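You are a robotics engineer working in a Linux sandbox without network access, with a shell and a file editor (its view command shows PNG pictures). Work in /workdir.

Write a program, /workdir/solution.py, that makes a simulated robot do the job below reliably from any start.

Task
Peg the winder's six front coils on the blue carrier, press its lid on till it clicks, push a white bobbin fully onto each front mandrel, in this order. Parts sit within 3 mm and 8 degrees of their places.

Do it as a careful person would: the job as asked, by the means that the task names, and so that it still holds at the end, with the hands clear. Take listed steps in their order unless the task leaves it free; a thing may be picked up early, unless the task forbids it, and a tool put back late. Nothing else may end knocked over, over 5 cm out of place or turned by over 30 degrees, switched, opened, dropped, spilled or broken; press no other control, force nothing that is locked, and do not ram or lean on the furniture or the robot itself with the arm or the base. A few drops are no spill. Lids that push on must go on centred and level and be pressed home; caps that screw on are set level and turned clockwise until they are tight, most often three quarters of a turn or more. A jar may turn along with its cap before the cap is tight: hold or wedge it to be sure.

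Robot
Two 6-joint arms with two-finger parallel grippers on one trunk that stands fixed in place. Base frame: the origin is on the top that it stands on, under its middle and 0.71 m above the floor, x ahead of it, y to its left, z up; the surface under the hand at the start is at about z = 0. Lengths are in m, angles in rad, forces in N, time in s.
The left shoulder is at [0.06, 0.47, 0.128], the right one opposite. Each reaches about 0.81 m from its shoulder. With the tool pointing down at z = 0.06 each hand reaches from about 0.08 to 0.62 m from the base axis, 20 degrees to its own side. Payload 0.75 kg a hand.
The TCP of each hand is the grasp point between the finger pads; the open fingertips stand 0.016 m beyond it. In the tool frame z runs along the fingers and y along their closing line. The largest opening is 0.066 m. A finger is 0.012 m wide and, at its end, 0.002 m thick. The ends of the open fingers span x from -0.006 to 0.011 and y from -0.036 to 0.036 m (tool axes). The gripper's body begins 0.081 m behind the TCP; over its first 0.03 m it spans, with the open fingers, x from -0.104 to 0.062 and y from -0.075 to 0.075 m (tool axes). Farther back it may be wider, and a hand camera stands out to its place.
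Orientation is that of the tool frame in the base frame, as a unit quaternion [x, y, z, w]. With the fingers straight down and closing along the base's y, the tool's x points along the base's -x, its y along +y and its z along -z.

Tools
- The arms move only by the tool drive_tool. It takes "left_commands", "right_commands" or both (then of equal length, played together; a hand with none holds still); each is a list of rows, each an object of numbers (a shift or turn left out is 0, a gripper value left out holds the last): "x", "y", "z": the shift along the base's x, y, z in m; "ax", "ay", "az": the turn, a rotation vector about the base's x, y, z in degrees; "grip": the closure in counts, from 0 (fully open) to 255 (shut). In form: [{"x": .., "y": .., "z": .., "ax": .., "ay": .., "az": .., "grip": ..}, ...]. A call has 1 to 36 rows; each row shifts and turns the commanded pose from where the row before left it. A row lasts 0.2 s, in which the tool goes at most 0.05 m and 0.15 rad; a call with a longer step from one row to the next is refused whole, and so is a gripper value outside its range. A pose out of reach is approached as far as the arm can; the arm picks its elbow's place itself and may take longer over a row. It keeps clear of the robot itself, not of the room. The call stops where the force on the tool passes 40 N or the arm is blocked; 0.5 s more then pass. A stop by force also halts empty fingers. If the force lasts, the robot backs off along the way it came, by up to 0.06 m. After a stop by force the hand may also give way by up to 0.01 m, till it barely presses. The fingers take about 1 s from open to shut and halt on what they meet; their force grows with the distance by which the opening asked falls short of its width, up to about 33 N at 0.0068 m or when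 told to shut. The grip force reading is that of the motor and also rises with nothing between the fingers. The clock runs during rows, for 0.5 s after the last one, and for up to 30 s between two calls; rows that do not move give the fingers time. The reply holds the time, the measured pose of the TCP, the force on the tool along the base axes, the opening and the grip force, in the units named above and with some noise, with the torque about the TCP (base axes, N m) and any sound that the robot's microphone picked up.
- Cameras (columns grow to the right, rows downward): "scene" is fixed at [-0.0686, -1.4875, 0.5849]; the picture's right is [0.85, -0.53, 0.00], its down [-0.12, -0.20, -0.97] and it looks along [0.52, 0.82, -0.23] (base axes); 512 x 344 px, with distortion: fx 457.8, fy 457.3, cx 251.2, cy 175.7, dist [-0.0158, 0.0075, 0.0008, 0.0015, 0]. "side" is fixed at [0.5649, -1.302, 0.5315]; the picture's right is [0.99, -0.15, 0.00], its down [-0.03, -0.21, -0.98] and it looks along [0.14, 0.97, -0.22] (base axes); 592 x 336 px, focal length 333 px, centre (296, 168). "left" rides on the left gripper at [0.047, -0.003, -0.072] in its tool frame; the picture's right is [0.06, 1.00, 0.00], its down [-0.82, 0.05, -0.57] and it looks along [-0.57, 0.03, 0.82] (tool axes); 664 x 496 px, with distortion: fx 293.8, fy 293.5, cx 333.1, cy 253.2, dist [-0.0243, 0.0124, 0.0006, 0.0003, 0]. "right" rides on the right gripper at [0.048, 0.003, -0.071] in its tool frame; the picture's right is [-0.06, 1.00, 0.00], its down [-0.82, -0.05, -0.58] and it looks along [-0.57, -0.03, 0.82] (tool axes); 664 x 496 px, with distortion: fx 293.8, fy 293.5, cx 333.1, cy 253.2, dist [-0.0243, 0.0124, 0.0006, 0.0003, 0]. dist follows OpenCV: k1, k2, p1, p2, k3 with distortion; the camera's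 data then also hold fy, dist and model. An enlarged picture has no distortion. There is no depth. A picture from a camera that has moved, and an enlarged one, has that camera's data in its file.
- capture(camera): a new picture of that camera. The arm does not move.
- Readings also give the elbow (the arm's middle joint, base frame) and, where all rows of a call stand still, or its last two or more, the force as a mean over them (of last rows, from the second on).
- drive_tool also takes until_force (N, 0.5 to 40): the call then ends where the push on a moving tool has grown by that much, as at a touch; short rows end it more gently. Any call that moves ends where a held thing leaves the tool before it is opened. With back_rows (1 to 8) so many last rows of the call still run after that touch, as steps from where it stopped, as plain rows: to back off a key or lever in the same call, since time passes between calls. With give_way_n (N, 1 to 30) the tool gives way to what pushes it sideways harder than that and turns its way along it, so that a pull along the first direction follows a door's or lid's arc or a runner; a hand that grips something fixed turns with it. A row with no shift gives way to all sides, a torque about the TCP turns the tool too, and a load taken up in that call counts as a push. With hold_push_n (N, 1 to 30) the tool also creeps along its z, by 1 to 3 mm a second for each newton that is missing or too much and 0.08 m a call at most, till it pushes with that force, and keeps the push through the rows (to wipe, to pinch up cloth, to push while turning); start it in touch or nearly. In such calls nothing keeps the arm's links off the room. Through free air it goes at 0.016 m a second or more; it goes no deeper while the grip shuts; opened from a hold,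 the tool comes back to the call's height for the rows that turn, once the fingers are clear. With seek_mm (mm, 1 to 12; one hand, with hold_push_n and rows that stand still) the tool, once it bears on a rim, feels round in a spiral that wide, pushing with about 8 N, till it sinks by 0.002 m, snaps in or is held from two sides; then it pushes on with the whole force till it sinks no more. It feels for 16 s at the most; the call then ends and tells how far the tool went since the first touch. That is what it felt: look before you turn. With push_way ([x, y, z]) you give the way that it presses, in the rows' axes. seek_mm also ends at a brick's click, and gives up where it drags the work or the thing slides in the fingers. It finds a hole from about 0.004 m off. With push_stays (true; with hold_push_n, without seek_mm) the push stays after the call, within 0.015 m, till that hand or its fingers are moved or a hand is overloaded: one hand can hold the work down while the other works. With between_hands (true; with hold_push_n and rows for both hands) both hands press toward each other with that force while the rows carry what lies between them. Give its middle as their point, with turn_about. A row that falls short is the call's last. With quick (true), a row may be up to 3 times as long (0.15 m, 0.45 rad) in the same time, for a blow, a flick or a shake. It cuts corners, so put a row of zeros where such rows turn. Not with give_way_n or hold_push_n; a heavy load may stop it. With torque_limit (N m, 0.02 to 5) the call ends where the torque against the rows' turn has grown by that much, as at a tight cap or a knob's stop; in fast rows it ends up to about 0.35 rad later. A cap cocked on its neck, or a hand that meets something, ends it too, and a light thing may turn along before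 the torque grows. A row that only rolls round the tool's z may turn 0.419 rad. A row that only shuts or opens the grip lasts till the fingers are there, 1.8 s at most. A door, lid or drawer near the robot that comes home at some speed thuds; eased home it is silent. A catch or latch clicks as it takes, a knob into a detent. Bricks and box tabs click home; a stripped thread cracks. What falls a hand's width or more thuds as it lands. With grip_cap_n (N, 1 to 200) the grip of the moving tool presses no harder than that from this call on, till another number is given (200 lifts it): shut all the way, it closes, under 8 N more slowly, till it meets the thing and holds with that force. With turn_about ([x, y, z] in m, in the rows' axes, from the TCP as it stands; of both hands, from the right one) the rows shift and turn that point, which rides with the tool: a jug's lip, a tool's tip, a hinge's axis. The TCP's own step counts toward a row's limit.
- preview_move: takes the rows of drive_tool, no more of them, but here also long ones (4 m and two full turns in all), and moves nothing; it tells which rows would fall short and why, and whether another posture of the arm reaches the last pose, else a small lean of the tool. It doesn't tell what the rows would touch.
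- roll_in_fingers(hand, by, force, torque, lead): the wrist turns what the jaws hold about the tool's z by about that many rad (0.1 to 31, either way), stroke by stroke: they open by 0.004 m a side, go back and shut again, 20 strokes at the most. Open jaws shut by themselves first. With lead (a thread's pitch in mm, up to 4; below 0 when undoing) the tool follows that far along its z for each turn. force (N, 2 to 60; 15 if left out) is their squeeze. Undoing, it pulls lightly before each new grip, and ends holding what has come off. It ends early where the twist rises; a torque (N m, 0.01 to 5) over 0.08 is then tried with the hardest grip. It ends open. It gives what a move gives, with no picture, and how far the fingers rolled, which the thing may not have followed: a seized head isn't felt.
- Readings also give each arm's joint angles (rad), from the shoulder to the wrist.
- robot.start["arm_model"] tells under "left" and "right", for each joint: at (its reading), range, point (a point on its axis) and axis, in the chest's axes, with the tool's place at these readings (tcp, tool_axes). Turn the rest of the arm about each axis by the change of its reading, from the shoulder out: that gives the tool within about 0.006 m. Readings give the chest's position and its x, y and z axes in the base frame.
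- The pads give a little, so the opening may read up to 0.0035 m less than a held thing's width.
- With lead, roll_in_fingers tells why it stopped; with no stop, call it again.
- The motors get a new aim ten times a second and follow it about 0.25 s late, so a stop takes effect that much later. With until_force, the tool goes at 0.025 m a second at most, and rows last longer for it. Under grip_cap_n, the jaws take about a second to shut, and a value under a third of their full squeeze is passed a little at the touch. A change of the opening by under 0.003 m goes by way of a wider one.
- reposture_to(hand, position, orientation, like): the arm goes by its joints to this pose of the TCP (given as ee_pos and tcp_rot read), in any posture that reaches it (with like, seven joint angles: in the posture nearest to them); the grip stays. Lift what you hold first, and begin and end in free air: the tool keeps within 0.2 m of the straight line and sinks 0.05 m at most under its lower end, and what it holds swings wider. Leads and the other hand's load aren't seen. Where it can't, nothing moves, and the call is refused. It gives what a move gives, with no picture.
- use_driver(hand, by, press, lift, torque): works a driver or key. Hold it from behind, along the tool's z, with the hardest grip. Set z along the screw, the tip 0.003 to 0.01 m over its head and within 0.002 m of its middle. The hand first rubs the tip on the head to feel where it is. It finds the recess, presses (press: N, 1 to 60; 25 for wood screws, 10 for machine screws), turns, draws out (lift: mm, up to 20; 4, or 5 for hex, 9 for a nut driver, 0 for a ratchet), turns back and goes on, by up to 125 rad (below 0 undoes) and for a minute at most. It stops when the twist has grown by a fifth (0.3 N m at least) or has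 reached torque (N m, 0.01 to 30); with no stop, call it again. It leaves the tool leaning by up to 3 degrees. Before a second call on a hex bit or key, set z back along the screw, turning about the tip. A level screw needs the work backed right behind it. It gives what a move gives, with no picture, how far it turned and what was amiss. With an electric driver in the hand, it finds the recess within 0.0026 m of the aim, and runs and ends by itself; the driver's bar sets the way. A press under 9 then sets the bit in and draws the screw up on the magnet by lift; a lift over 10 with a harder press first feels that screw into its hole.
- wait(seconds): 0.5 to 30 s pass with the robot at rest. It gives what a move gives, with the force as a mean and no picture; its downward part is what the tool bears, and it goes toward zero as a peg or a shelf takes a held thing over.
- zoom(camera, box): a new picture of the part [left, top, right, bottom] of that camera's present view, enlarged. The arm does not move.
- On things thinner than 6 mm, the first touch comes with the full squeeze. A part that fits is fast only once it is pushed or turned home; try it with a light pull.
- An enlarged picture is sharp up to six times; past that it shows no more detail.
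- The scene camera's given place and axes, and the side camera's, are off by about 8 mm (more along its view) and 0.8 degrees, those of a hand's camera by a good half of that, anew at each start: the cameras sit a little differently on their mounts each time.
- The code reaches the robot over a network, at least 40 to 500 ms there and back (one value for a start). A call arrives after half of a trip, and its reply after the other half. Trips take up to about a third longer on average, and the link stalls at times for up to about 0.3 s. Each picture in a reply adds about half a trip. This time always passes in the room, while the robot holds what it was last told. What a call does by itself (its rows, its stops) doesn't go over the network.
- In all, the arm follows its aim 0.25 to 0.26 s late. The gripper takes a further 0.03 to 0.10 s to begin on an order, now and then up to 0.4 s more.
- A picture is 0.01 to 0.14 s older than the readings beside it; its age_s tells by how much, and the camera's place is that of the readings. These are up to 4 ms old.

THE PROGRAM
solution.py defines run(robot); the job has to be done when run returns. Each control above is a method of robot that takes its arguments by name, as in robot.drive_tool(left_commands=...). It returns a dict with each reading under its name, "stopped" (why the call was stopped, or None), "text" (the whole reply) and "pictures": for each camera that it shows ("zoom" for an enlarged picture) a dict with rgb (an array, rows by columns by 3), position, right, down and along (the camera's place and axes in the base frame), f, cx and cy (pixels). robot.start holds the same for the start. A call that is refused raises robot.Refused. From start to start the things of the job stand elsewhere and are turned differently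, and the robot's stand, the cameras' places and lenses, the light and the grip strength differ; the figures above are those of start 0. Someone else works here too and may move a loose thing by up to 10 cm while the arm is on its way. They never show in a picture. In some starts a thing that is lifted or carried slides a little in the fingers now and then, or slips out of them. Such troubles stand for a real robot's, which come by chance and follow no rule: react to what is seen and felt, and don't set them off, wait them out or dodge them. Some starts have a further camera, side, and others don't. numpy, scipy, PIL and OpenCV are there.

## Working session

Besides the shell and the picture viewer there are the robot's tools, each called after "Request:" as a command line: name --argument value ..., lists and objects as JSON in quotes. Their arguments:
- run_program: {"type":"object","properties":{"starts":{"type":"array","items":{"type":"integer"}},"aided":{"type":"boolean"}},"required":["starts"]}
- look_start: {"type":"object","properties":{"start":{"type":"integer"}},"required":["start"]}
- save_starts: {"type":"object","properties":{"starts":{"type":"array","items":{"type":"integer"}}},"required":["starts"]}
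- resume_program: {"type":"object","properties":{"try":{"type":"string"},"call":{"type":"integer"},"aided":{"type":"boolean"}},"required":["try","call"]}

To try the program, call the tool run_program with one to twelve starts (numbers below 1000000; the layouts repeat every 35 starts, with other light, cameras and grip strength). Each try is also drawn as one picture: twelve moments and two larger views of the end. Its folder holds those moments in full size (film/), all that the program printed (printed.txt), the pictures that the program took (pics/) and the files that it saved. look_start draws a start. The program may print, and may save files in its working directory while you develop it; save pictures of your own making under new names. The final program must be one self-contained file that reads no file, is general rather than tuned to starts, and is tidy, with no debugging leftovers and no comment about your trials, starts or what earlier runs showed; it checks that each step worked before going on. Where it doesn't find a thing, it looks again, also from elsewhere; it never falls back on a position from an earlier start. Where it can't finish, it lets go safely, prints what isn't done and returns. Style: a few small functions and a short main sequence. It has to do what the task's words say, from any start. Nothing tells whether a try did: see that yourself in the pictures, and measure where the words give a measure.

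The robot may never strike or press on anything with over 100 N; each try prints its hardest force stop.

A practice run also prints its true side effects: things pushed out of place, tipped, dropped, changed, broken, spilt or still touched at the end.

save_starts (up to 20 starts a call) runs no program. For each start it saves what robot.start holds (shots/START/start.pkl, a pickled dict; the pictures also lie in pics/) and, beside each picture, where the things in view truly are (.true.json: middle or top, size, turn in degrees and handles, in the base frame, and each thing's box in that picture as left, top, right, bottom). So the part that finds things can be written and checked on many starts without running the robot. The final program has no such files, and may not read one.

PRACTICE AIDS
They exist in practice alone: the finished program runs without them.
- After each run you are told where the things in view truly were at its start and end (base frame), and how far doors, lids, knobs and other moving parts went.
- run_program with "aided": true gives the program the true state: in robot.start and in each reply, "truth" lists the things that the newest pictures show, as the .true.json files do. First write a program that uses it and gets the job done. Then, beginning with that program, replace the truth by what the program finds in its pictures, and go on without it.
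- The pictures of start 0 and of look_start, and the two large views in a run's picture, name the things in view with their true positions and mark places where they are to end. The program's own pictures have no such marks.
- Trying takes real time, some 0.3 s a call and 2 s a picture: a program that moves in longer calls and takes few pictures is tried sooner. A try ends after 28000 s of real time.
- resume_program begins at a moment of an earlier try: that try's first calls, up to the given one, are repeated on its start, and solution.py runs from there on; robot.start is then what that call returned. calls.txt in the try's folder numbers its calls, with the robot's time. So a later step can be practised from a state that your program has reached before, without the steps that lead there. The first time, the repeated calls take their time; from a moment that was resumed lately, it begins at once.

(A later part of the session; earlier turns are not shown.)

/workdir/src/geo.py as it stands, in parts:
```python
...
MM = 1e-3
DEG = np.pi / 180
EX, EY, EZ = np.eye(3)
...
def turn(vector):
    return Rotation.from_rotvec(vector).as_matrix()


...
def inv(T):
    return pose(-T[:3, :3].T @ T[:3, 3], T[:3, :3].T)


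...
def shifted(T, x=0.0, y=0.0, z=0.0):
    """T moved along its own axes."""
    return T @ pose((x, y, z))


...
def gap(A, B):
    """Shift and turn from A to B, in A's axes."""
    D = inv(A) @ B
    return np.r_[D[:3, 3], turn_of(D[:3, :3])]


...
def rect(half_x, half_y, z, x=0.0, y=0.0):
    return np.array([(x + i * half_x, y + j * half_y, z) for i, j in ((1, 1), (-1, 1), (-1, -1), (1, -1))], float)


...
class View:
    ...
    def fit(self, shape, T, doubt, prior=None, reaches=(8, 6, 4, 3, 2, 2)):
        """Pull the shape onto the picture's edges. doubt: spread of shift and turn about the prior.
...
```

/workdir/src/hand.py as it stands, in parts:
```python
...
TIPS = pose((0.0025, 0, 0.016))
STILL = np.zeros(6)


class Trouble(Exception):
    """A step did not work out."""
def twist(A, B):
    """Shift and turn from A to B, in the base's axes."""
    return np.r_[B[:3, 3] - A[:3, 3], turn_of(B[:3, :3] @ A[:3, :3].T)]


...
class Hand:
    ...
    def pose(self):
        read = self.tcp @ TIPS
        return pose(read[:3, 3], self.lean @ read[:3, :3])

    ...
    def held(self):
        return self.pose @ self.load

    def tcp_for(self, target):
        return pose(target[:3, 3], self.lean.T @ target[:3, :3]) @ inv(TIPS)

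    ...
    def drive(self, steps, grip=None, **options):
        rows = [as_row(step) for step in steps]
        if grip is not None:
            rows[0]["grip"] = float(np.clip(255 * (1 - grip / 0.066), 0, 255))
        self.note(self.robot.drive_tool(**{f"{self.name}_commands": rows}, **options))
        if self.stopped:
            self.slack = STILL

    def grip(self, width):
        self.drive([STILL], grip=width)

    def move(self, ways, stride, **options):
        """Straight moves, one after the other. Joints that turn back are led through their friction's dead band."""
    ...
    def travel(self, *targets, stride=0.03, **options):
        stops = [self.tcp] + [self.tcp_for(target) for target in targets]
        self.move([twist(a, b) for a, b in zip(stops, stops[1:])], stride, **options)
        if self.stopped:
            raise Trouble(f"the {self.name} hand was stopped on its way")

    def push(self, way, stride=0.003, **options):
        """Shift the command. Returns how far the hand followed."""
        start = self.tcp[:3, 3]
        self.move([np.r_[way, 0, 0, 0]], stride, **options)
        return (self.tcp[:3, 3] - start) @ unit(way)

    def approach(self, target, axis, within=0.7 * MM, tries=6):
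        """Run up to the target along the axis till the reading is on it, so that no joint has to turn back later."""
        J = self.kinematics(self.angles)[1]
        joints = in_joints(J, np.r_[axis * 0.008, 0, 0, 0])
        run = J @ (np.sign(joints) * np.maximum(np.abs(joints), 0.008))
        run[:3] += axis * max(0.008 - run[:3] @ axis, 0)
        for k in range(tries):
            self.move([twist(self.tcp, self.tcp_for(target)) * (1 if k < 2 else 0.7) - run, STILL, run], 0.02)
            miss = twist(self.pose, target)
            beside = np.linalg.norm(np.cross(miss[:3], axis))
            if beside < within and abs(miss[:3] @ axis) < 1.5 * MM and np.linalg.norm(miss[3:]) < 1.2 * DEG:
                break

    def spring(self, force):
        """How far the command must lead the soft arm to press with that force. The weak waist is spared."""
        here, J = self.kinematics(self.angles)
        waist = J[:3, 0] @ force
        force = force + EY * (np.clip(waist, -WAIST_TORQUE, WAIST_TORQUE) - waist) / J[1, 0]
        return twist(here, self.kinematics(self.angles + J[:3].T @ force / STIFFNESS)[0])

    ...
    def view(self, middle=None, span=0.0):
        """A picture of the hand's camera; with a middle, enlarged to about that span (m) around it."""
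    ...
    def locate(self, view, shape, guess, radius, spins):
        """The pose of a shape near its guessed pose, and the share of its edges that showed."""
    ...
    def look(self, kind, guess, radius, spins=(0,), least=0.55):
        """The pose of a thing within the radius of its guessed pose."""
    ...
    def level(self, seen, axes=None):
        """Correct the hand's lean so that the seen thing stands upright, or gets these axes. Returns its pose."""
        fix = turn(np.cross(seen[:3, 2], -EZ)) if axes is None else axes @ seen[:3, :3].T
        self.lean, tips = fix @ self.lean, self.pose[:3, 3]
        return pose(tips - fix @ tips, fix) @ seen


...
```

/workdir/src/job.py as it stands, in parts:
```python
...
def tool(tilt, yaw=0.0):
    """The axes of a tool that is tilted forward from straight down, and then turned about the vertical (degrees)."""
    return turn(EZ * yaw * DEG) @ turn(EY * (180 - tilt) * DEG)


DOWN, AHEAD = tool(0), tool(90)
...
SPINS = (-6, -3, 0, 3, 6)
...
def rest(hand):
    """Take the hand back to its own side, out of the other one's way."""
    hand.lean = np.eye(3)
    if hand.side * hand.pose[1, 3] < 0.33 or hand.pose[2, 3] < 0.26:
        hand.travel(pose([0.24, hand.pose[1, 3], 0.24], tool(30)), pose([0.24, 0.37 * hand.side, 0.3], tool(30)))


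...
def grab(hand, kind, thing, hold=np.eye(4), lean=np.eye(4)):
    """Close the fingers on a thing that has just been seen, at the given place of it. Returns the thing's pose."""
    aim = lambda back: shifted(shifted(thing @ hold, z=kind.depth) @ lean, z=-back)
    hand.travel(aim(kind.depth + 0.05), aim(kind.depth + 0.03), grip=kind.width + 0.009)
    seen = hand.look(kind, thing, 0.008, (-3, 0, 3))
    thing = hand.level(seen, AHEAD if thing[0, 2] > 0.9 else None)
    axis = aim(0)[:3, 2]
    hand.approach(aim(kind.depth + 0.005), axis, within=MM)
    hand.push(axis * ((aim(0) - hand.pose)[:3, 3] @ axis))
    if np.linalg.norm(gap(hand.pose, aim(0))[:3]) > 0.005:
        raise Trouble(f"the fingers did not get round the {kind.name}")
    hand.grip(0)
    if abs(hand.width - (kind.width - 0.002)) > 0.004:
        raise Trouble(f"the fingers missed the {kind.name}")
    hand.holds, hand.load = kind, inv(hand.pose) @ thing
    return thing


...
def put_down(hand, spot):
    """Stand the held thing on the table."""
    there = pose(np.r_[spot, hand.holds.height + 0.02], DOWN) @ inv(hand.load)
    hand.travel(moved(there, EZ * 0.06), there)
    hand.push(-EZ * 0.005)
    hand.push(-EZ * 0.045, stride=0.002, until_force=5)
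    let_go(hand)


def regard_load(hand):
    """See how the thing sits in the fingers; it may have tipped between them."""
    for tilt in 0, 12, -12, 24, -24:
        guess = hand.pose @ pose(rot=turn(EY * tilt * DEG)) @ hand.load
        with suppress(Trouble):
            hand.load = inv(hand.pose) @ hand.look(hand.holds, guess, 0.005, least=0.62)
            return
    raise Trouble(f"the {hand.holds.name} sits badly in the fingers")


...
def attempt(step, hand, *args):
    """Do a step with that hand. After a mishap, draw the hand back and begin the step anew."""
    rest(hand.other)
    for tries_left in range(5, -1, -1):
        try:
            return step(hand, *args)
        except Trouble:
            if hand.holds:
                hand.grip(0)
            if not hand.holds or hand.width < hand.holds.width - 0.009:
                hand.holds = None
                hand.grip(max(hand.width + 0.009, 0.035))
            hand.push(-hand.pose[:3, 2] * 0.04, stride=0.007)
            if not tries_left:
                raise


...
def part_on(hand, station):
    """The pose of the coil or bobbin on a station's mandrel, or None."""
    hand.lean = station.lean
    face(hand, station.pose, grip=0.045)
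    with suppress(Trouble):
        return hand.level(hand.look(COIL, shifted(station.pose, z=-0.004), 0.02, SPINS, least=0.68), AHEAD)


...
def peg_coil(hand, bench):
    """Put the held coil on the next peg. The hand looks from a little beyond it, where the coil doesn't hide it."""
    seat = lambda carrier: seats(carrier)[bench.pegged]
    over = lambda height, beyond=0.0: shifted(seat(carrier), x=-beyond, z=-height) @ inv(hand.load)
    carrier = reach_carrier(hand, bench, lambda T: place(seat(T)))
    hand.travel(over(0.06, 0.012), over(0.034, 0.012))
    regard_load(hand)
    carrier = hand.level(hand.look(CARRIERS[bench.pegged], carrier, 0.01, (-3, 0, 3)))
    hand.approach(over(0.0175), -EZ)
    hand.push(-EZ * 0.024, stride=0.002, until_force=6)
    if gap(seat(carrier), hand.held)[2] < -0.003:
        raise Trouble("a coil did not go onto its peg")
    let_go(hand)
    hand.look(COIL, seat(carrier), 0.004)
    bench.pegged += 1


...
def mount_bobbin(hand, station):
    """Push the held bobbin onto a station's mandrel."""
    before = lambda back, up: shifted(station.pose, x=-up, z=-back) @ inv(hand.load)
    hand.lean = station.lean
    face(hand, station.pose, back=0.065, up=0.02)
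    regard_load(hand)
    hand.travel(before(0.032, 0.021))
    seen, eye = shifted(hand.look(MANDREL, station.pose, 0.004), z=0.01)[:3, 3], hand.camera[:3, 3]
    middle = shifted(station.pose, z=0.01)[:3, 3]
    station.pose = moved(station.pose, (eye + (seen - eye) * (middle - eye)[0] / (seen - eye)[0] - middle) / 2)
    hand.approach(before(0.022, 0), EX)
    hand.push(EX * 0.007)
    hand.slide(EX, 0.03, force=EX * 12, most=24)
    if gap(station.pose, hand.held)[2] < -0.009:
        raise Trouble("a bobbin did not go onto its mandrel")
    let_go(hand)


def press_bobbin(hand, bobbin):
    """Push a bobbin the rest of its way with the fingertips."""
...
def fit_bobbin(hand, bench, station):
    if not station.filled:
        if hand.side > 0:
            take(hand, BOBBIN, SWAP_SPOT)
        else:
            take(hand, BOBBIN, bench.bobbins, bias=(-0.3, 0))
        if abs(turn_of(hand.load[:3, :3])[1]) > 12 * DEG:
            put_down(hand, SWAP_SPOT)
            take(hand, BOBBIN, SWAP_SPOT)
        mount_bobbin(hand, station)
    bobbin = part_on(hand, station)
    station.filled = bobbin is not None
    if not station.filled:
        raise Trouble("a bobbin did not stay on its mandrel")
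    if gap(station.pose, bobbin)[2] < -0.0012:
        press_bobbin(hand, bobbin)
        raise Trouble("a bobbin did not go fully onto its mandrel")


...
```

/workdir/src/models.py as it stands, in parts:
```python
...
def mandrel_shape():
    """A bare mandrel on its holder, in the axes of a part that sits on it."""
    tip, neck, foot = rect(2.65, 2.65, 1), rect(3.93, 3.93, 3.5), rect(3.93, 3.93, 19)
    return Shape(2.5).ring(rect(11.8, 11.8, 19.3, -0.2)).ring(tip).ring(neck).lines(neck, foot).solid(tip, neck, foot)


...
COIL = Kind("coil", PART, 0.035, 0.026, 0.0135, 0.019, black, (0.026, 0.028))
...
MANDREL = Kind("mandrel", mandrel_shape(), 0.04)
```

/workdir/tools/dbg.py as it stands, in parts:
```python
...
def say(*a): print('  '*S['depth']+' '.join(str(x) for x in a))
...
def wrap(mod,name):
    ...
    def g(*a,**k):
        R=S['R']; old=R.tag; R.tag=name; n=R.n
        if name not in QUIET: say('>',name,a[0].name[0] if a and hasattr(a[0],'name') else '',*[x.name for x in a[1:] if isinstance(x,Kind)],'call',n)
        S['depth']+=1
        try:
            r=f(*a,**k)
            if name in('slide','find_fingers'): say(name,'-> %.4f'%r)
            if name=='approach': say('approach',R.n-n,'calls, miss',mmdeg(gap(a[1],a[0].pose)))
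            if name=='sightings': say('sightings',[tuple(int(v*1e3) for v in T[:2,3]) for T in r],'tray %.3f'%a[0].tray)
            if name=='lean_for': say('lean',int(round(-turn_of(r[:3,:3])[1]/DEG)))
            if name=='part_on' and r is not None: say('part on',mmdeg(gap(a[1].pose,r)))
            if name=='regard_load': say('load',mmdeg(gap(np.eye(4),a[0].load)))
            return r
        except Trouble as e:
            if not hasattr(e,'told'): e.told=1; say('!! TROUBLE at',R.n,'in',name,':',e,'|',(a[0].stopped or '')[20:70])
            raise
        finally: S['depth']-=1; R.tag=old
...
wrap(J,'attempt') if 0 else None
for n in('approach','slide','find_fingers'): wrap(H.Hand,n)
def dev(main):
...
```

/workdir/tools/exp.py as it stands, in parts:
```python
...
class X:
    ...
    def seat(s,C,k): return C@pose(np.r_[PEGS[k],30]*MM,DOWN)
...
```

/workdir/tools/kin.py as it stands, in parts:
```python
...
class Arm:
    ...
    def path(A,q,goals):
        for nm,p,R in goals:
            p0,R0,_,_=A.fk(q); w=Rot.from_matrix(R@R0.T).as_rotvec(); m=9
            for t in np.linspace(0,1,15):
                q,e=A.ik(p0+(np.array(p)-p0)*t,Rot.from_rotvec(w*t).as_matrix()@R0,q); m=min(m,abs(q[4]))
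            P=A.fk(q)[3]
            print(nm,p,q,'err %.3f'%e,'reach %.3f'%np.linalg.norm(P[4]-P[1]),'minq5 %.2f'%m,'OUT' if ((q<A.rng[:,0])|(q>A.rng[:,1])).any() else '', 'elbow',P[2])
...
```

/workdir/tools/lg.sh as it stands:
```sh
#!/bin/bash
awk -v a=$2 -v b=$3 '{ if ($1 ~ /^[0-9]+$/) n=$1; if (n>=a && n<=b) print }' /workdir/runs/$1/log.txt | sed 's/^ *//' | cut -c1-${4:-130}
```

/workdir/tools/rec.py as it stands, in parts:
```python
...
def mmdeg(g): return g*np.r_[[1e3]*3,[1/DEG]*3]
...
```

```bash
cd /workdir; cat tools/rec.py tools/mont.py tools/lm.py; cp -r src old/src_ctx6a; ls runs | tail -12; tools/lg.sh 024_start0 430 520 150
```

```text
"""dev only: logging proxy round the robot"""
import sys,pickle,re,numpy as np,cv2,os,traceback
sys.path[:0]=['/workdir/src','/workdir/tools']
np.set_printoptions(precision=1,suppress=True,linewidth=190)
from geo import *
SKIP=('stops so far','stopped in','left_','right_','time_s','chest','left joints','right joints')
class Rec:
    def __init__(s,robot,verbose=True):
        s.r=robot; s.start=robot.start; s.Refused=robot.Refused; s.log=[]; s.n=0; s.verbose=verbose; s.truth={}; s.tag=''
        s.last=robot.start
    def __getattr__(s,name):
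        f=getattr(s.r,name)
        def call(**kw):
            rep=f(**kw); s.n+=1
            e=dict(n=s.n,name=name,kw=kw,tag=s.tag,r={k:v for k,v in rep.items() if k!='pictures'})
            if name in('capture','zoom'):
                e.update(kind='pic',pic=list(rep['pictures'].values())[0],r={k:v for k,v in s.last.items() if k!='pictures'},truth=rep.get('truth'))
            else:
                e['kind']='move'
                if 'time_s' in rep: s.last=rep
                if s.verbose and 'time_s' in rep:
                    h='left' if 'left_commands' in kw or kw.get('hand')=='left' else 'right'
                    extra=[l for l in rep['text'].split('\n') if not l.startswith(SKIP)]
                    print(s.n,s.tag,h[0],'t',rep['time_s'],np.array(rep[h+'_ee_pos'])*1e3,'F',np.array(rep[h+'_wrist_force']),'w %.1f'%(rep[h+'_width']*1e3),rep[h+'_grip_force'],(rep['stopped'] or '')[:90],extra or '')
            s.log.append(e); return rep
        return call
    def save(s): pickle.dump(dict(start=s.start,log=s.log),open('log.pkl','wb'))
def draw(v,shape,T,im=None,col=(0,255,0)):
    im=v.rgb.copy() if im is None else im
    for a,b in v.pixels(apply(T,v.visible(shape,T))):
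        m=(a+b)/2; h=(b-a)*.25
        cv2.line(im,tuple(np.rint((m-h)*16).astype(int)),tuple(np.rint((m+h)*16).astype(int)),col,1,cv2.LINE_AA,4)
    return im
def keep(name,im): cv2.imwrite(name+'.jpg',im[:,:,::-1],[cv2.IMWRITE_JPEG_QUALITY,92])
def mmdeg(g): return g*np.r_[[1e3]*3,[1/DEG]*3]
def tool(tilt,yaw=0,roll=0): return turn(EZ*yaw*DEG)@turn(EY*(180-tilt)*DEG)@turn(EZ*roll*DEG)
def truth(robot,name): return [t for t in (robot.start['truth']['things'] if isinstance(robot.start['truth'],dict) else robot.start['truth']) if t['name']==name]
def guarded(main):
    def run(robot):
        R=Rec(robot)
        try: main(R)
        except Exception: traceback.print_exc(file=sys.stdout)
        R.save()
    return run
import sys
from PIL import Image, ImageDraw
def mont(files,out,cols=3,scale=1.0,rot=False):
    ims=[Image.open(f).convert('RGB') for f in files]
    if rot: ims=[im.rotate(180) for im in ims]
    w=int(max(i.width for i in ims)*scale); h=int(max(i.height for i in ims)*scale)
    W=Image.new('RGB',(w*min(cols,len(ims)),h*((len(ims)+cols-1)//cols)))
    for i,im in enumerate(ims):
        im=im.resize((int(im.width*scale),int(im.height*scale)),Image.LANCZOS)
        ImageDraw.Draw(im).text((3,3),files[i].split('/')[-1],fill=(255,255,0))
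        W.paste(im,((i%cols)*w,(i//cols)*h))
    W.save(out)
if __name__=='__main__':
    mont(sys.argv[4:],sys.argv[1],int(sys.argv[2]),float(sys.argv[3]))
import sys,pickle,cv2,numpy as np
def pics(run): return [e for e in pickle.load(open(f'/workdir/runs/{run}/log.pkl','rb'))['log'] if e['kind']=='pic']
def sheet(ims,out='/tmp/m.png',cols=3,scale=1.0,labels=None):
    T=[]
    h=max(i.shape[0] for i in ims); w=max(i.shape[1] for i in ims)
    for k,i in enumerate(ims):
        t=np.zeros((h,w,3),np.uint8); t[:i.shape[0],:i.shape[1]]=i
        t=cv2.resize(t,None,fx=scale,fy=scale,interpolation=cv2.INTER_AREA)
        if labels: cv2.putText(t,str(labels[k]),(3,14),0,0.45,(255,255,0),1)
        T.append(t)
    cols=min(cols,len(T))
    while len(T)%cols: T.append(T[0]*0)
    cv2.imwrite(out,np.vstack([np.hstack(T[i:i+cols]) for i in range(0,len(T),cols)])[:,:,::-1])
if __name__=='__main__':
    P=pics(sys.argv[1]); idx=[int(a) for a in sys.argv[4:]] or range(len(P))
    sheet([P[i]['pic']['rgb'] for i in idx],cols=int(sys.argv[2]),scale=float(sys.argv[3]),labels=[f"{i} {P[i]['tag']}" for i in idx])
022_start5
023_start4
024_start0
024_start1
024_start15
024_start19
024_start31
024_start4
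025_start19
026_start4
027_start19
028_start19
430 rest l t 619.8 [238.5 375.9 334.1] F [ 0.6 -1.8  1.6] w 45.4 0.1  
> fit_bobbin r call 430
> take r bobbin call 430
> find r bobbin call 430
431 hover r t 621.8 [ 227.7 -379.3  167. ] F [-0.1  1.3  1.8] w 34.6 0.0  
sightings [(215, -472), (216, -428), (218, -383), (259, -473)] tray 0.304
look v080 coil sh 0.85 [ 2.2 -1.5 -2.2  0.6  1.1  1.7] at [ 215.8 -384.5   27.2]
lean 0
> grab r bobbin call 434
435 grab r t 624.8 [ 221.  -384.4   74. ] F [0.1 0.7 1.4] w 34.6 0.1  
look v081 coil sh 0.75 [ 0.3  0.4 -0.3  0.   0.  -0.3] at [ 217.8 -382.9   27.3]
437 approach r t 626.7 [ 220.2 -382.3   48.1] F [0.5 0.5 1.1] w 34.6 0.0  
approach 1 calls, miss [ 0.4  0.3  0.2  0.3 -0.3 -0.3]
438 grab r t 628.7 [ 220.4 -383.3   29.9] F [ 1.  -0.6  1. ] w 34.6 0.1  
439 grab r t 630.3 [ 219.7 -383.5   29.2] F [-0.1 -1.   3.5] w 22.5 32.8  
440 lift r t 631.9 [ 220.2 -383.6   47.4] F [-0.9  1.1 -2.2] w 22.5 33.1  
441 lift r t 633.5 [ 221.1 -382.6  107.3] F [-0.6 -0.3 -1.7] w 22.5 33.0  
look v082 coil sh 0.88 [-1.  -0.5  0.2  0.2 -0.1  0.1] at [ 220.2 -382.5  105.2]
load [ -1.9   0.3 -13.8  -0.1  -0.    0.1]
> mount_bobbin r call 442
443 face r t 638.4 [ 318.3 -129.2  248.1] F [-0.7  0.5  1.7] w 22.5 32.6  
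look v083 coil sh 0.78 [ 0.4 -0.3  0.1 -0.3 -0.1 -0.3] at [ 320.6 -129.3  247. ]
load [ -1.5  -0.  -13.7  -0.4  -0.2  -0.1]
445 mount_bobbin r t 640.2 [ 359.6 -128.   253.9] F [-1.7 -3.7 -0.3] w 22.5 32.6  
look v084 mandrel sh 0.73 [ 0.4 -0.1  0.8  0.2  0.4  0.1] at [ 393.6 -128.2  232.1]
447 approach r t 642.2 [ 367.9 -128.5  233.6] F [-2.2 -2.7  1. ] w 22.5 32.7  
approach 1 calls, miss [-0.3 -0.4 -0.6 -0.   0.2  0.4]
448 mount_bobbin r t 643.5 [ 375.3 -127.8  233.4] F [-1.7 -3.2 -0.4] w 22.5 32.9  
449 slide r t 644.5 [ 376.1 -127.2  233.7] F [-3.7 -5.1  0.8] w 22.5 33.5  
450 slide r t 646.3 [ 378.6 -127.5  233.9] F [-13.5  -2.6   1.1] w 22.5 33.0  
451 slide r t 647.3 [ 378.9 -127.5  233.9] F [-15.5  -4.2   0.3] w 22.5 33.5  
452 slide r t 648.2 [ 379.8 -127.5  233.8] F [-16.2  -4.9   0.6] w 22.5 32.7  
453 slide r t 649.2 [ 381.4 -127.5  234. ] F [-17.6  -6.5   1.2] w 22.5 32.9  
454 slide r t 650.2 [ 383.4 -127.4  233.8] F [-17.1  -5.5   1.2] w 22.5 32.8  
455 slide r t 651.2 [ 385.1 -127.4  233.7] F [-17.5  -6.3  -0.1] w 22.5 32.8  
456 slide r t 652.1 [ 387.3 -127.4  233.6] F [-17.6  -6.9   1.1] w 22.5 33.2  
457 slide r t 653.1 [ 391.2 -127.4  233.9] F [-14.3  -4.    0.2] w 22.4 33.4  
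458 slide r t 654.1 [ 392.3 -127.2  233.9] F [-18.9  -7.1   0.5] w 22.4 33.4  
459 slide r t 655.1 [ 392.4 -127.2  233.8] F [-20.   -7.7  -0.4] w 22.4 33.3  
460 slide r t 656.1 [ 392.5 -127.1  233.7] F [-25.1 -12.3   0.5] w 22.4 33.2  
461 slide r t 657.8 [ 392.5 -127.4  233.8] F [-4.6 -4.1  0.5] w 22.4 32.9  
slide -> 0.0172
462 let_go r t 659.9 [ 392.5 -127.6  233.9] F [ 0.5  0.6 -0.3] w 35.6 0.1  
463 let_go r t 661.9 [ 357.4 -127.   236.2] F [ 1.6  3.5 -1.2] w 35.6 0.2  
464 face r t 663.1 [ 316.7 -127.1  236.5] F [ 0.9  3.3 -0.9] w 45.3 0.0  
look v085 coil sh 0.88 [-0.7 -0.2  4.9  0.7  0.3  0. ] at [ 393.8 -128.3  232.8]
part on [-1.   0.6  0.9  0.  -0.  -0. ]
> fit_bobbin r call 465
> take r bobbin call 465
> find r bobbin call 465
466 hover r t 667.7 [ 227.2 -382.8  172.1] F [0.6 0.6 1.1] w 45.3 0.1  
sightings [(215, -474), (215, -428), (257, -474)] tray 0.304
look v086 coil sh 0.93 [-2.  -1.2 -1.6  1.5 -1.4 91. ] at [ 214.8 -430.    26.6]
lean 0
> grab r bobbin call 469
470 grab r t 671.1 [ 223.3 -432.1   73.9] F [-0.5  0.7  2. ] w 35.1 0.2  
look v087 coil sh 0.81 [ 2.2  3.2 -0.5  0.2 -0.  -0.4] at [ 216.9 -427.    27. ]
472 approach r t 673.1 [ 220.4 -425.6   47.6] F [0.5 0.5 1. ] w 35.1 0.2  
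473 approach r t 674.5 [ 219.9 -426.7   48.6] F [-0.1  0.1  1.1] w 35.1 0.0  
approach 2 calls, miss [-0.   0.2 -0.7  0.1  0.   0.1]
474 grab r t 676.5 [ 219.5 -427.    30.6] F [-0.4  0.   1.9] w 35.1 0.0  
475 grab r t 677.7 [ 219.5 -426.8   29.8] F [0.6 0.8 6.2] w 22.4 33.0  
476 lift r t 679.3 [ 219.1 -427.3   46.6] F [-0.3 -0.3 -2.7] w 22.4 32.8  
477 lift r t 680.9 [ 220.3 -428.1  106. ] F [-0.6  0.2 -1.3] w 22.4 33.3  
look v088 coil sh 0.86 [ 0.1 -0.1 -0.1  0.8 -0.5  0.6] at [ 217.6 -428.3  103.3]
load [ -0.3  -0.2 -13.2   0.8  -0.5   0.3]
> mount_bobbin r call 478
479 face r t 685.4 [ 318.6 -229.6  250.7] F [0.7 1.9 1.5] w 22.4 32.9  
look v089 coil sh 0.84 [ 0.2  0.4  0.2  0.2 -0.1 -0.1] at [ 321.5 -229.6  248.3]
load [ -0.2   0.2 -13.1   1.   -0.6   0.1]
481 mount_bobbin r t 687.4 [ 357.9 -228.1  256.7] F [-1.7 -1.3 -1.1] w 22.4 33.3  
look v090 mandrel sh 0.72 [ 1.5 -0.4 -5.9  0.7 -1.6  0. ] at [ 386.9 -227.8  231.2]
483 approach r t 689.6 [ 368.1 -227.9  234.5] F [-0.4 -2.8 -0.4] w 22.4 33.1  
approach 1 calls, miss [ 0.4 -0.2  0.2  0.3 -0.1 -0.4]
484 mount_bobbin r t 691.0 [ 372.7 -225.6  233.7] F [-11.6  -4.9   0.9] w 22.4 33.5  
485 slide r t 692.0 [ 372.6 -224.6  233.5] F [-15.1  -6.9   1.1] w 22.4 33.2  
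486 slide r t 693.8 [ 374.4 -221.5  233.2] F [-21.9  -2.   -0.1] w 22.1 33.3  
487 slide r t 694.8 [ 374.5 -221.   233.1] F [-24.9  -6.2   0.8] w 22.1 32.6  
488 slide r t 696.5 [ 374.5 -220.6  233.1] F [-7.9 -2.7 -0.9] w 22.1 33.2  
slide -> 0.0018
!! TROUBLE at 488 in mount_bobbin : a bobbin did not go onto its mandrel | 
489  r t 697.5 [ 374.5 -220.5  233.2] F [-7.6 -0.9 -0.9] w 22.1 32.9  
490  r t 699.5 [ 337.9 -227.4  236.1] F [ 1.9  2.2 -1.9] w 22.1 33.3  
> fit_bobbin r call 490
> take r bobbin call 490
look v091 coil sh 0.84 [ 1.3 -0.6 -2.5  5.   0.9 -0.5] at [ 338.3 -227.8  232.5]
load [  1.1  -0.4 -15.6   6.    0.2  -0.3]
> mount_bobbin r call 491
492 face r t 701.5 [ 313.2 -227.5  257.1] F [ 0.6 -0.8 -1.6] w 22.1 33.0  
look v092 coil sh 0.86 [-1.2 -0.1  1.   0.9 -1.5  0.5] at [ 314.6 -228.2  254.6]
load [ -0.1  -0.6 -14.6   6.9  -1.3   0.1]
494 mount_bobbin r t 703.3 [ 361.2 -226.8  256. ] F [0.5 2.3 0.5] w 22.1 32.9  
look v093 mandrel sh 0.69 [ 0.3 -0.3  1.7  0.5  0.4  0.1] at [ 394.5 -227.9  232.2]
496 approach r t 705.5 [ 370.  -227.7  234.1] F [-1.8 -3.   0.2] w 22.1 32.6  
497 approach r t 706.9 [ 367.6 -227.5  234.7] F [-2.6 -2.6  0.4] w 22.1 32.7  
498 approach r t 708.3 [ 369.6 -227.4  235.9] F [-2.3 -2.7  0.1] w 22.1 33.0  
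499 approach r t 709.7 [ 368.8 -227.   234.3] F [-1.3 -2.2  1.1] w 22.1 32.8  
approach 4 calls, miss [ 0.4  0.4 -0.5  0.1 -0.  -0.1]
500 mount_bobbin r t 711.1 [ 374.3 -226.1  233.4] F [-5.5 -3.6  0.2] w 22.1 32.8  
501 slide r t 712.0 [ 374.4 -225.6  233.3] F [-10.5  -5.5   0.1] w 22.1 32.9  
502 slide r t 713.8 [ 374.4 -224.4  233. ] F [-24.6  -4.7   0.6] w 22.1 32.8  
503 slide r t 715.6 [ 374.3 -224.3  233.1] F [-7.1 -2.8  1.2] w 22.1 32.7  
slide -> 0.0001
!! TROUBLE at 503 in mount_bobbin : a bobbin did not go onto its mandrel | 
504  r t 716.6 [ 374.3 -224.2  233.1] F [-7.7 -3.9 -0.1] w 22.1 33.2  
505  r t 718.5 [ 336.  -232.1  237.4] F [ 1.7  2.8 -0.8] w 22.1 33.6  
> fit_bobbin r call 505
> take r bobbin call 505
look v094 coil sh 0.90 [0.3 0.3 0.1 0.3 0.  0.1] at [ 337.5 -232.2  234.7]
load [  0.2  -0.3 -14.5   7.2  -1.3   0.2]
> mount_bobbin r call 506
507 face r t 720.4 [ 313.3 -226.4  254. ] F [ 0.3 -2.9 -1. ] w 22.1 32.5  
look v095 coil sh 0.92 [ 0.1 -0.2  0.1  0.3 -0.  -0. ] at [ 314.9 -226.9  251.2]
load [  0.3  -0.4 -14.4   7.4  -1.3   0.1]
509 mount_bobbin r t 722.3 [ 358.9 -229.8  256.4] F [ 0.4  3.  -0.8] w 22.0 33.0  
look v096 mandrel sh 0.71 [-0.2  0.2  1.8  0.7  0.4  0.1] at [ 394.6 -227.7  232.4]
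511 approach r t 724.6 [ 371.2 -226.   235.5] F [-2.2 -1.9 -1.4] w 22.0 32.9  
512 approach r t 725.9 [ 369.6 -227.1  234.7] F [-1.9 -2.4 -0.1] w 22.0 32.6  
approach 2 calls, miss [ 0.2  0.5  0.4 -0.2 -0.2  0.4]
513 mount_bobbin r t 727.3 [ 376.9 -226.7  235.6] F [-2.3 -2.7 -0.2] w 22.0 32.6  
514 slide r t 728.3 [ 378.4 -227.   235.5] F [-3.2 -3.6 -0.3] w 22.0 33.7  
515 slide r t 730.1 [ 380.3 -226.9  235.4] F [-14.2  -2.6   1.1] w 22.1 32.9  
516 slide r t 731.0 [ 380.7 -226.8  235.4] F [-16.5  -3.9   1.4] w 22.1 32.7  
517 slide r t 732.0 [ 381.9 -226.8  235.2] F [-18.4  -4.    1.6] w 22.1 33.1  
518 slide r t 733.0 [ 383.5 -227.   235.4] F [-19.1  -4.8   2. ] w 22.1 32.9  
519 slide r t 734.0 [ 385.2 -227.   235.3] F [-17.7  -6.    2.3] w 22.1 33.0  
520 slide r t 735.0 [ 387.  -227.   235.2] F [-17.6  -4.2   1.5] w 22.1 33.3  
```

```bash
cd /workdir; ls -lt /tmp/*.py tools/*.py *.py | head -12; cat solution.py; ls runs/028_start19 | head -20; head -c 1500 runs/028_start19/log.txt
```

```text
-rw-r--r-- 1 agent agent   81 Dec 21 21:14 solution.py
-rw-r--r-- 1 agent agent 1518 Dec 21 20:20 /tmp/a.py
-rw-r--r-- 1 agent agent 1472 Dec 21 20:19 tools/mounts.py
-rw-r--r-- 1 agent agent 2739 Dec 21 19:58 tools/dbg.py
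-rw-r--r-- 1 agent agent 1192 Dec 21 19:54 /tmp/mand.py
-rw-r--r-- 1 agent agent   81 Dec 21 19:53 /tmp/solution_dev.py
-rw-r--r-- 1 agent agent 1012 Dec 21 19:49 /tmp/g.py
-rw-r--r-- 1 agent agent 1650 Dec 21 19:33 /tmp/c.py
-rw-r--r-- 1 agent agent 1393 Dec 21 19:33 tools/pegs.py
-rw-r--r-- 1 agent agent  328 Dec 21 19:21 /tmp/x.py
-rw-r--r-- 1 agent agent  810 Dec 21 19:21 /tmp/w.py
-rw-r--r-- 1 agent agent 1377 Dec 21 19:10 /tmp/lid2.py
import sys; sys.path.insert(0,'/workdir/tools')
from dbg import *
run=dev(J.run)
calls.txt
film
film.png
log.pkl
pics
printed.txt
solution.pyhead: cannot open 'runs/028_start19/log.txt' for reading: No such file or directory
```

```bash
cd /workdir; cat runs/028_start19/solution.py; head -c 2500 runs/028_start19/printed.txt
```

```text
import sys; sys.path.insert(0,'/workdir/tools')
from rec import *
from job import *
def approach(self, target, axis, length, stride, pause, within=0.7*MM, tries=6, gain=(1,1,.7,.7,.7,.7)):
    J = self.kinematics(self.angles)[1]
    joints = in_joints(J, np.r_[axis * length, 0, 0, 0])
    run = J @ (np.sign(joints) * np.maximum(np.abs(joints), 0.008))
    run[:3] += axis * max(length - run[:3] @ axis, 0)
    n=int(round(length/stride))
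    for k in range(tries):
        self.move([twist(self.tcp, self.tcp_for(target)) * gain[k] - run, STILL] + [run/n]*n + [STILL]*pause, 0.02)
        miss = twist(self.pose, target)
        if np.linalg.norm(np.cross(miss[:3], axis)) < within and abs(miss[:3] @ axis) < 1.5 * MM and np.linalg.norm(miss[3:]) < 1.2 * DEG: break
    return k+1
def run(robot):
    R=Rec(robot,False); left, right = Hand(R, "left"), Hand(R, "right"); left.other, right.other = right, left
    rng=np.random.default_rng(0); np.set_printoptions(precision=2,floatmode='fixed',sign=' ')
    for h,T in (left,pose([.39,.1,.227],AHEAD)),(left,pose([.2,.05,.08],DOWN)),(right,pose([.39,-.08,.227],AHEAD)),(right,pose([.39,-.36,.227],AHEAD)),(right,pose([.2,0,.08],DOWN)):
        rest(h.other); rest(h); ax=T[:3,2]; lat=[1,2] if ax[0]>.5 else [0,1]
        h.travel(shifted(T,z=-.08))
        for var in (0.008,0.008,0,0.003),(0.008,0.002,0,0.002),(0.012,0.002,2,0.002):
            E=[];N=[]
            for i in range(9):
                G=moved(T,rng.normal(size=3)*0.003); h.travel(shifted(G,x=-.02,z=-.012))
                N.append(approach(h,G,ax,*var[:3])); a=(h.pose-G)[lat,3]; h.push(ax*0.006,stride=var[3]); E.append(np.r_[a,(h.pose-G)[lat,3]]*1e3)
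            E=np.array(E); D=E[:,2:]-E[:,:2]
            print(h.name[0],T[1,3],var,'n %.1f'%np.mean(N),'pre',E[:,:2].std(0),'drift',D.mean(0),D.std(0),'end rms',np.sqrt((E[:,2:]**2).mean(0)))
    R.save()
l 0.1 (0.008, 0.008, 0, 0.003) n 3.1 pre [ 0.34  0.19] drift [-0.78 -0.12] [ 0.36  0.36] end rms [ 0.89  0.41]
l 0.1 (0.008, 0.002, 0, 0.002) n 3.3 pre [ 0.43  0.45] drift [-0.18 -0.01] [ 0.64  0.54] end rms [ 0.62  0.45]
l 0.1 (0.012, 0.002, 2, 0.002) n 2.8 pre [ 0.26  0.33] drift [ 0.03 -0.05] [ 0.48  0.48] end rms [ 0.52  0.53]
l 0.05 (0.008, 0.008, 0, 0.003) n 2.1 pre [ 0.26  0.31] drift [ 0.32  0.37] [ 0.37  0.53] end rms [ 0.51  0.45]
l 0.05 (0.008, 0.002, 0, 0.002) n 2.1 pre [ 0.25  0.29] drift [ 0.33  0.05] [ 0.16  0.43] end rms [ 0.41  0.35]
l 0.05 (0.012, 0.002, 2, 0.002) n 2.3 pre [ 0.32  0.23] drift [ 0.32 -0.10] [ 0.20  0.37] end rms [ 0.49  0.41]
r -0.08 (0.008, 0.008, 0, 0.003) n 2.8 pre [ 0.35  0.26] drift [ 0.84 -0.19] [ 0.39  0.38] end rms [ 0.98  0.26]
r -0.08 (0.008, 0.002, 0, 0.002) n 1.7 pre [ 0.29  0.35] drift [-0.11 -0.33] [ 0.27  0.33] end rms [ 0.48  0.52]
r -0.08 (0.012, 0.002, 2, 0.002) n 2.2 pre [ 0.27  0.20] drift [-0.07  0.02] [ 0.61  0.22] end rms [ 0.59  0.37]
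r -0.36 (0.008, 0.008, 0, 0.003) n 2.7 pre [ 0.19  0.25] drift [ 0.46  0.41] [ 0.61  0.35] end rms [ 0.90  0.39]
r -0.36 (0.008, 0.002, 0, 0.002) n 2.2 pre [ 0.23  0.23] drift [-0.01 -0.06] [ 0.42  0.31] end rms [ 0.43  0.38]
r -0.36 (0.012, 0.002, 2, 0.002) n 1.9 pre [ 0.34  0.23] drift [-0.04  0.02] [ 0.33  0.28] end rms [ 0.53  0.44]
r 0.0 (0.008, 0.008, 0, 0.003) n 3.3 pre [ 0.41  0.21] drift [-0.12 -0.04] [ 0.47  0.36] end rms [ 0.67  0.38]
r 0.0 (0.008, 0.002, 0, 0.002) n 3.2 pre [ 0.24  0.31] drift [ 0.16  0.12] [ 0.31  0.46] end rms [ 0.40  0.59]
r 0.0 (0.012, 0.002, 2, 0.002) n 3.1 pre [ 0.32  0.37] drift [-0.10  0.38] [ 0.34  0.62] end rms [ 0.28  0.69]
```

```bash
cd /workdir; grep -h "part on" runs/024_start*/log.txt | sed 's/^ *//' | awk '{printf "%s | ", $0} NR%3==0 {print ""}' | sed 's/part on //g' | head -40
```

```text
[ 0.3  0.4 -0.7 -0.   0.   0. ] | [-1.4  2.  -3.5 -0.   0.   0. ] | [-0.9  2.2  0.3  0.   0.  -0. ] | 
[-0.2  2.4  0.5  0.   0.  -0. ] | [-0.4  1.6  0.3  0.   0.  -0. ] | [-0.2  1.2  0.5  0.  -0.   0. ] | 
[-1.7 -0.7  1.  -0.  -0.  -0. ] | [-1.7 -0.4  1.  -0.  -0.  -0. ] | [-1.   0.6  0.9  0.  -0.  -0. ] | 
[-1.9 -0.5  0.7 -0.  -0.   0. ] | [-1.1  1.9  1.7 -0.   0.  -0. ] | [-0.5 -0.4  0.4  0.  -0.  -0. ] | 
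[ 0.1 -0.4 -0.3  0.  -0.   0. ] | [-0.3 -0.2 -0.4  0.  -0.   0. ] | [-0.1 -2.   2.5  0.  -0.  -0. ] | 
[-0.4 -2.1  2.6  0.   0.  -0. ] | [-1.2 -2.1  1.8  0.   0.  -0. ] | [-1.1 -1.2  1.1  0.  -0.   0. ] | 
[-1.   0.1  1.   0.   0.   0. ] | [-2.1  0.2  0.9  0.   0.   0. ] | [-1.8 -0.2  1.2 -0.  -0.   0. ] | 
[ 4.1  1.9 -9.5 -0.   0.   0. ] | [ 2. -1. -5.  0.  0.  0.] | [-0.5 -0.6  0.9  0.  -0.   0. ] | 
[-2.7  0.   0.6 -0.  -0.   0. ] | [ 0.4  1.1 -1.4 -0.  -0.   0. ] | [-1.2 -0.5  0.2 -0.  -0.   0. ] | 
[-0.3 -0.5  0.2 -0.   0.   0. ] | [-1.4 -0.5 -0.7 -0.   0.   0. ] | [-0.5  0.1 -0.4  0.   0.  -0. ] | 
[-0.5  0.1 -0.2  0.   0.   0. ] | [-0.3  0.6 -0.  -0.   0.   0. ] | [-0.5  0.4  0.4 -0.   0.  -0. ] | 
[-1.3 -0.4  1.3 -0.   0.   0. ] | [-1.3 -0.   0.8  0.   0.   0. ] | [-1.2  0.1  1.1  0.  -0.   0. ] | 
[-1.7 -0.1  1.   0.  -0.   0. ] | [-1.  -0.1  1.   0.  -0.  -0. ] | [-2.3 -0.5  0.8 -0.   0.  -0. ] | 
[ 0.4  1.2 -1.3 -0.   0.   0. ] | [-1.8 -0.8 -0.  -0.   0.  -0. ] | [ 0.5 -0.6 -4.2 -0.   0.   0. ] | 
[ 0.7 -0.9 -2.9 -0.  -0.   0. ] | [ 1.1 -1.3 -1.9 -0.  -0.   0. ] | [ 1.4 -2.4 -0.9 -0.  -0.   0. ] | 
[-0.7 -0.8  0.4  0.  -0.  -0. ] | [-1.2  1.2 -1.8  0.  -0.  -0. ] | [ 3.3  5.8 -8.9 -0.  -0.   0. ] | 
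[ 4.4  6.3 -6.6  0.  -0.   0. ] | [ 3.4  5.8 -3.9 -0.  -0.   0. ] | [ 2.8  2.1 -0.6 -0.  -0.  -0. ] | 
[-1.  -0.2  1.1 -0.  -0.  -0. ] | [-0.8 -1.5  0.7 -0.  -0.  -0. ] | [ 0.1  0.   1.2 -0.  -0.   0. ] | 
[-1.1  1.1  0.6 -0.  -0.   0. ] | [-1.7 -0.   0.5 -0.   0.   0. ] | [ 1.2 -0.5 -1.2 -0.   0.  -0. ] | 
[-1.5 -0.7 -1.8  0.   0.   0. ] | [ 1.9 -2.1  2.8  0.  -0.   0. ] | [ 2.1 -2.4  1.4 -0.   0.  -0. ] | 
[ 1.7 -2.3  0.4  0.   0.   0. ] | [ 0.6 -1.4  0.1 -0.  -0.  -0. ] | [-1.2  0.2  0.   0.  -0.  -0. ] | 
[-1.1  0.5  0.5  0.   0.   0. ] | [-1.6 -1.1  0.7 -0.  -0.   0. ] | [-0.9  0.9 -0.8 -0.  -0.  -0. ] | 
[-1.2 -1.   0.8 -0.  -0.  -0. ] | [-1.2  1.6  0.5 -0.  -0.  -0. ] | 
```

```bash
cd /workdir; python - <<'E'
import re
def sub(path, a, b):
    s=open(path).read(); assert s.count(a)==1,(path,a,s.count(a)); open(path,'w').write(s.replace(a,b))
H='src/hand.py'; J='src/job.py'; M='src/models.py'
sub(H,"STILL = np.zeros(6)\n","STILL = np.zeros(6)\nPECKS = np.array([(0, 0), (0, 0), (1, 1), (-1, -1), (1, -1), (-1, 1)]) * 1.2 * MM\n")
sub(H,'''        if self.stopped:
            raise Trouble(f"the {self.name} hand was stopped on its way")''','''        if self.stopped or np.linalg.norm(twist(self.tcp, stops[-1])[:3]) > 0.035:
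            raise Trouble(f"the {self.name} hand did not get where it was sent")''')
sub(H,"def push(self, way, stride=0.003, **options):","def push(self, way, stride=0.002, **options):")
sub(H,"            self.move([twist(self.tcp, self.tcp_for(target)) * (1 if k < 2 else 0.7) - run, STILL, run], 0.02)\n",
"            way = twist(self.tcp, self.tcp_for(target)) * (1 if k < 2 else 0.7)\n            self.move([way - run, STILL] + [run / 4] * 4, 0.02)\n")
sub(H,'''    def spring(self, force):''','''    def enter(self, seat, tip, depth):
        """Feel the held part onto a pin whose tip it meets that far before its seat; push it on gently by the depth."""
        axis = seat[:3, 2]
        for k, (x, y) in enumerate(PECKS):
            self.approach(shifted(seat, x, y, -tip - 0.0035) @ inv(self.load), axis)
            self.push(axis * (0.0035 + depth), until_force=5)
            if gap(seat, self.held)[2] + tip > (2 - k / 5) * MM:
                return
        raise Trouble(f"a {self.holds.name} did not find its pin")

    def spring(self, force):''')
sub(M,"rect(11.8, 11.8, 19.3, -0.2)","rect(11.8, 11.8, 19.3)")
sub(J,'''        hand.travel(pose([0.24, hand.pose[1, 3], 0.24], tool(30)), pose([0.24, 0.37 * hand.side, 0.3], tool(30)))''',
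'''        y = hand.side * max(hand.side * hand.pose[1, 3], 0.05)
        hand.travel(pose([0.22, y, 0.22], tool(30)), pose([0.24, 0.37 * hand.side, 0.3], tool(30)))''')
sub(J,"hand.push(axis * ((aim(0) - hand.pose)[:3, 3] @ axis))","hand.push(axis * ((aim(0) - hand.pose)[:3, 3] @ axis), stride=0.003)")
sub(J,"hand.push(-EZ * 0.045, stride=0.002, until_force=5)","hand.push(-EZ * 0.045, until_force=5)")
sub(J,'''    for tilt in 0, 12, -12, 24, -24:
        guess = hand.pose @ pose(rot=turn(EY * tilt * DEG)) @ hand.load
        with suppress(Trouble):
            hand.load = inv(hand.pose) @ hand.look(hand.holds, guess, 0.005, least=0.62)
            return
    raise Trouble(f"the {hand.holds.name} sits badly in the fingers")
''','''    view, fits = hand.view(hand.held[:3, 3], hand.holds.span + 0.012), []
    for tilt in 0, 12, -12, 24, -24:
        guess = hand.pose @ pose(rot=turn(EY * tilt * DEG)) @ hand.load
        fits.append(hand.locate(view, hand.holds.shape, guess, 0.008, (-4, 0, 4)))
        if fits[-1][1] > 0.75:
            break
    seen, share = max(fits, key=lambda fit: fit[1])
    if share < 0.6:
        raise Trouble(f"the {hand.holds.name} sits badly in the fingers")
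    hand.load = inv(hand.pose) @ seen
''')
sub(J,'''    rest(hand.other)
    for tries_left in range(5, -1, -1):
        try:
            return step(hand, *args)''','''    for tries_left in range(5, -1, -1):
        try:
            rest(hand.other)
            return step(hand, *args)''')
sub(J,"hand.grip(max(hand.width + 0.009, 0.035))","hand.grip(max(min(hand.width + 0.009, 0.053), 0.035))")
sub(J,"return hand.level(hand.look(COIL, shifted(station.pose, z=-0.004), 0.02, SPINS, least=0.68), AHEAD)","return hand.look(COIL, shifted(station.pose, z=-0.004), 0.02, SPINS, least=0.68)")
sub(J,'''    hand.approach(over(0.0175), -EZ)
    hand.push(-EZ * 0.024, stride=0.002, until_force=6)
''','''    hand.enter(seat(carrier), 0.015, 0.021)
''')
sub(J,"hand.look(MANDREL, station.pose, 0.004)","hand.look(MANDREL, station.pose, 0.008)")
sub(J,'''    hand.approach(before(0.022, 0), EX)
    hand.push(EX * 0.007)
''','''    hand.enter(station.pose, 0.018, 0.0045)
''')
sub(J,"[1]) > 12 * DEG:","[1]) > 6 * DEG:")
sub(J,'''    bobbin = part_on(hand, station)
    station.filled = bobbin is not None
    if not station.filled:
        raise Trouble("a bobbin did not stay on its mandrel")
    if gap(station.pose, bobbin)[2] < -0.0012:
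        press_bobbin(hand, bobbin)
        raise Trouble("a bobbin did not go fully onto its mandrel")
''','''    for allowed in 0.0006, 0.001, 0.0015, 0.002:
        bobbin = part_on(hand, station)
        station.filled = bobbin is not None
        if not station.filled:
            raise Trouble("a bobbin did not stay on its mandrel")
        if gap(station.pose, bobbin)[2] > -allowed:
            return
        press_bobbin(hand, bobbin)
    raise Trouble("a bobbin did not go fully onto its mandrel")
''')
sub('tools/dbg.py',"for n in('approach','slide','find_fingers')","for n in('approach','slide','find_fingers','enter')")
sub('tools/dbg.py',"            if name=='approach': say(","            if name=='enter': say('entered',mmdeg(gap(a[1],a[0].held)))\n            if name=='approach': say(")
E
python -c "
import sys; sys.path.insert(0,'/workdir/tools')
from dbg import *"
```

```text
(no output)
```

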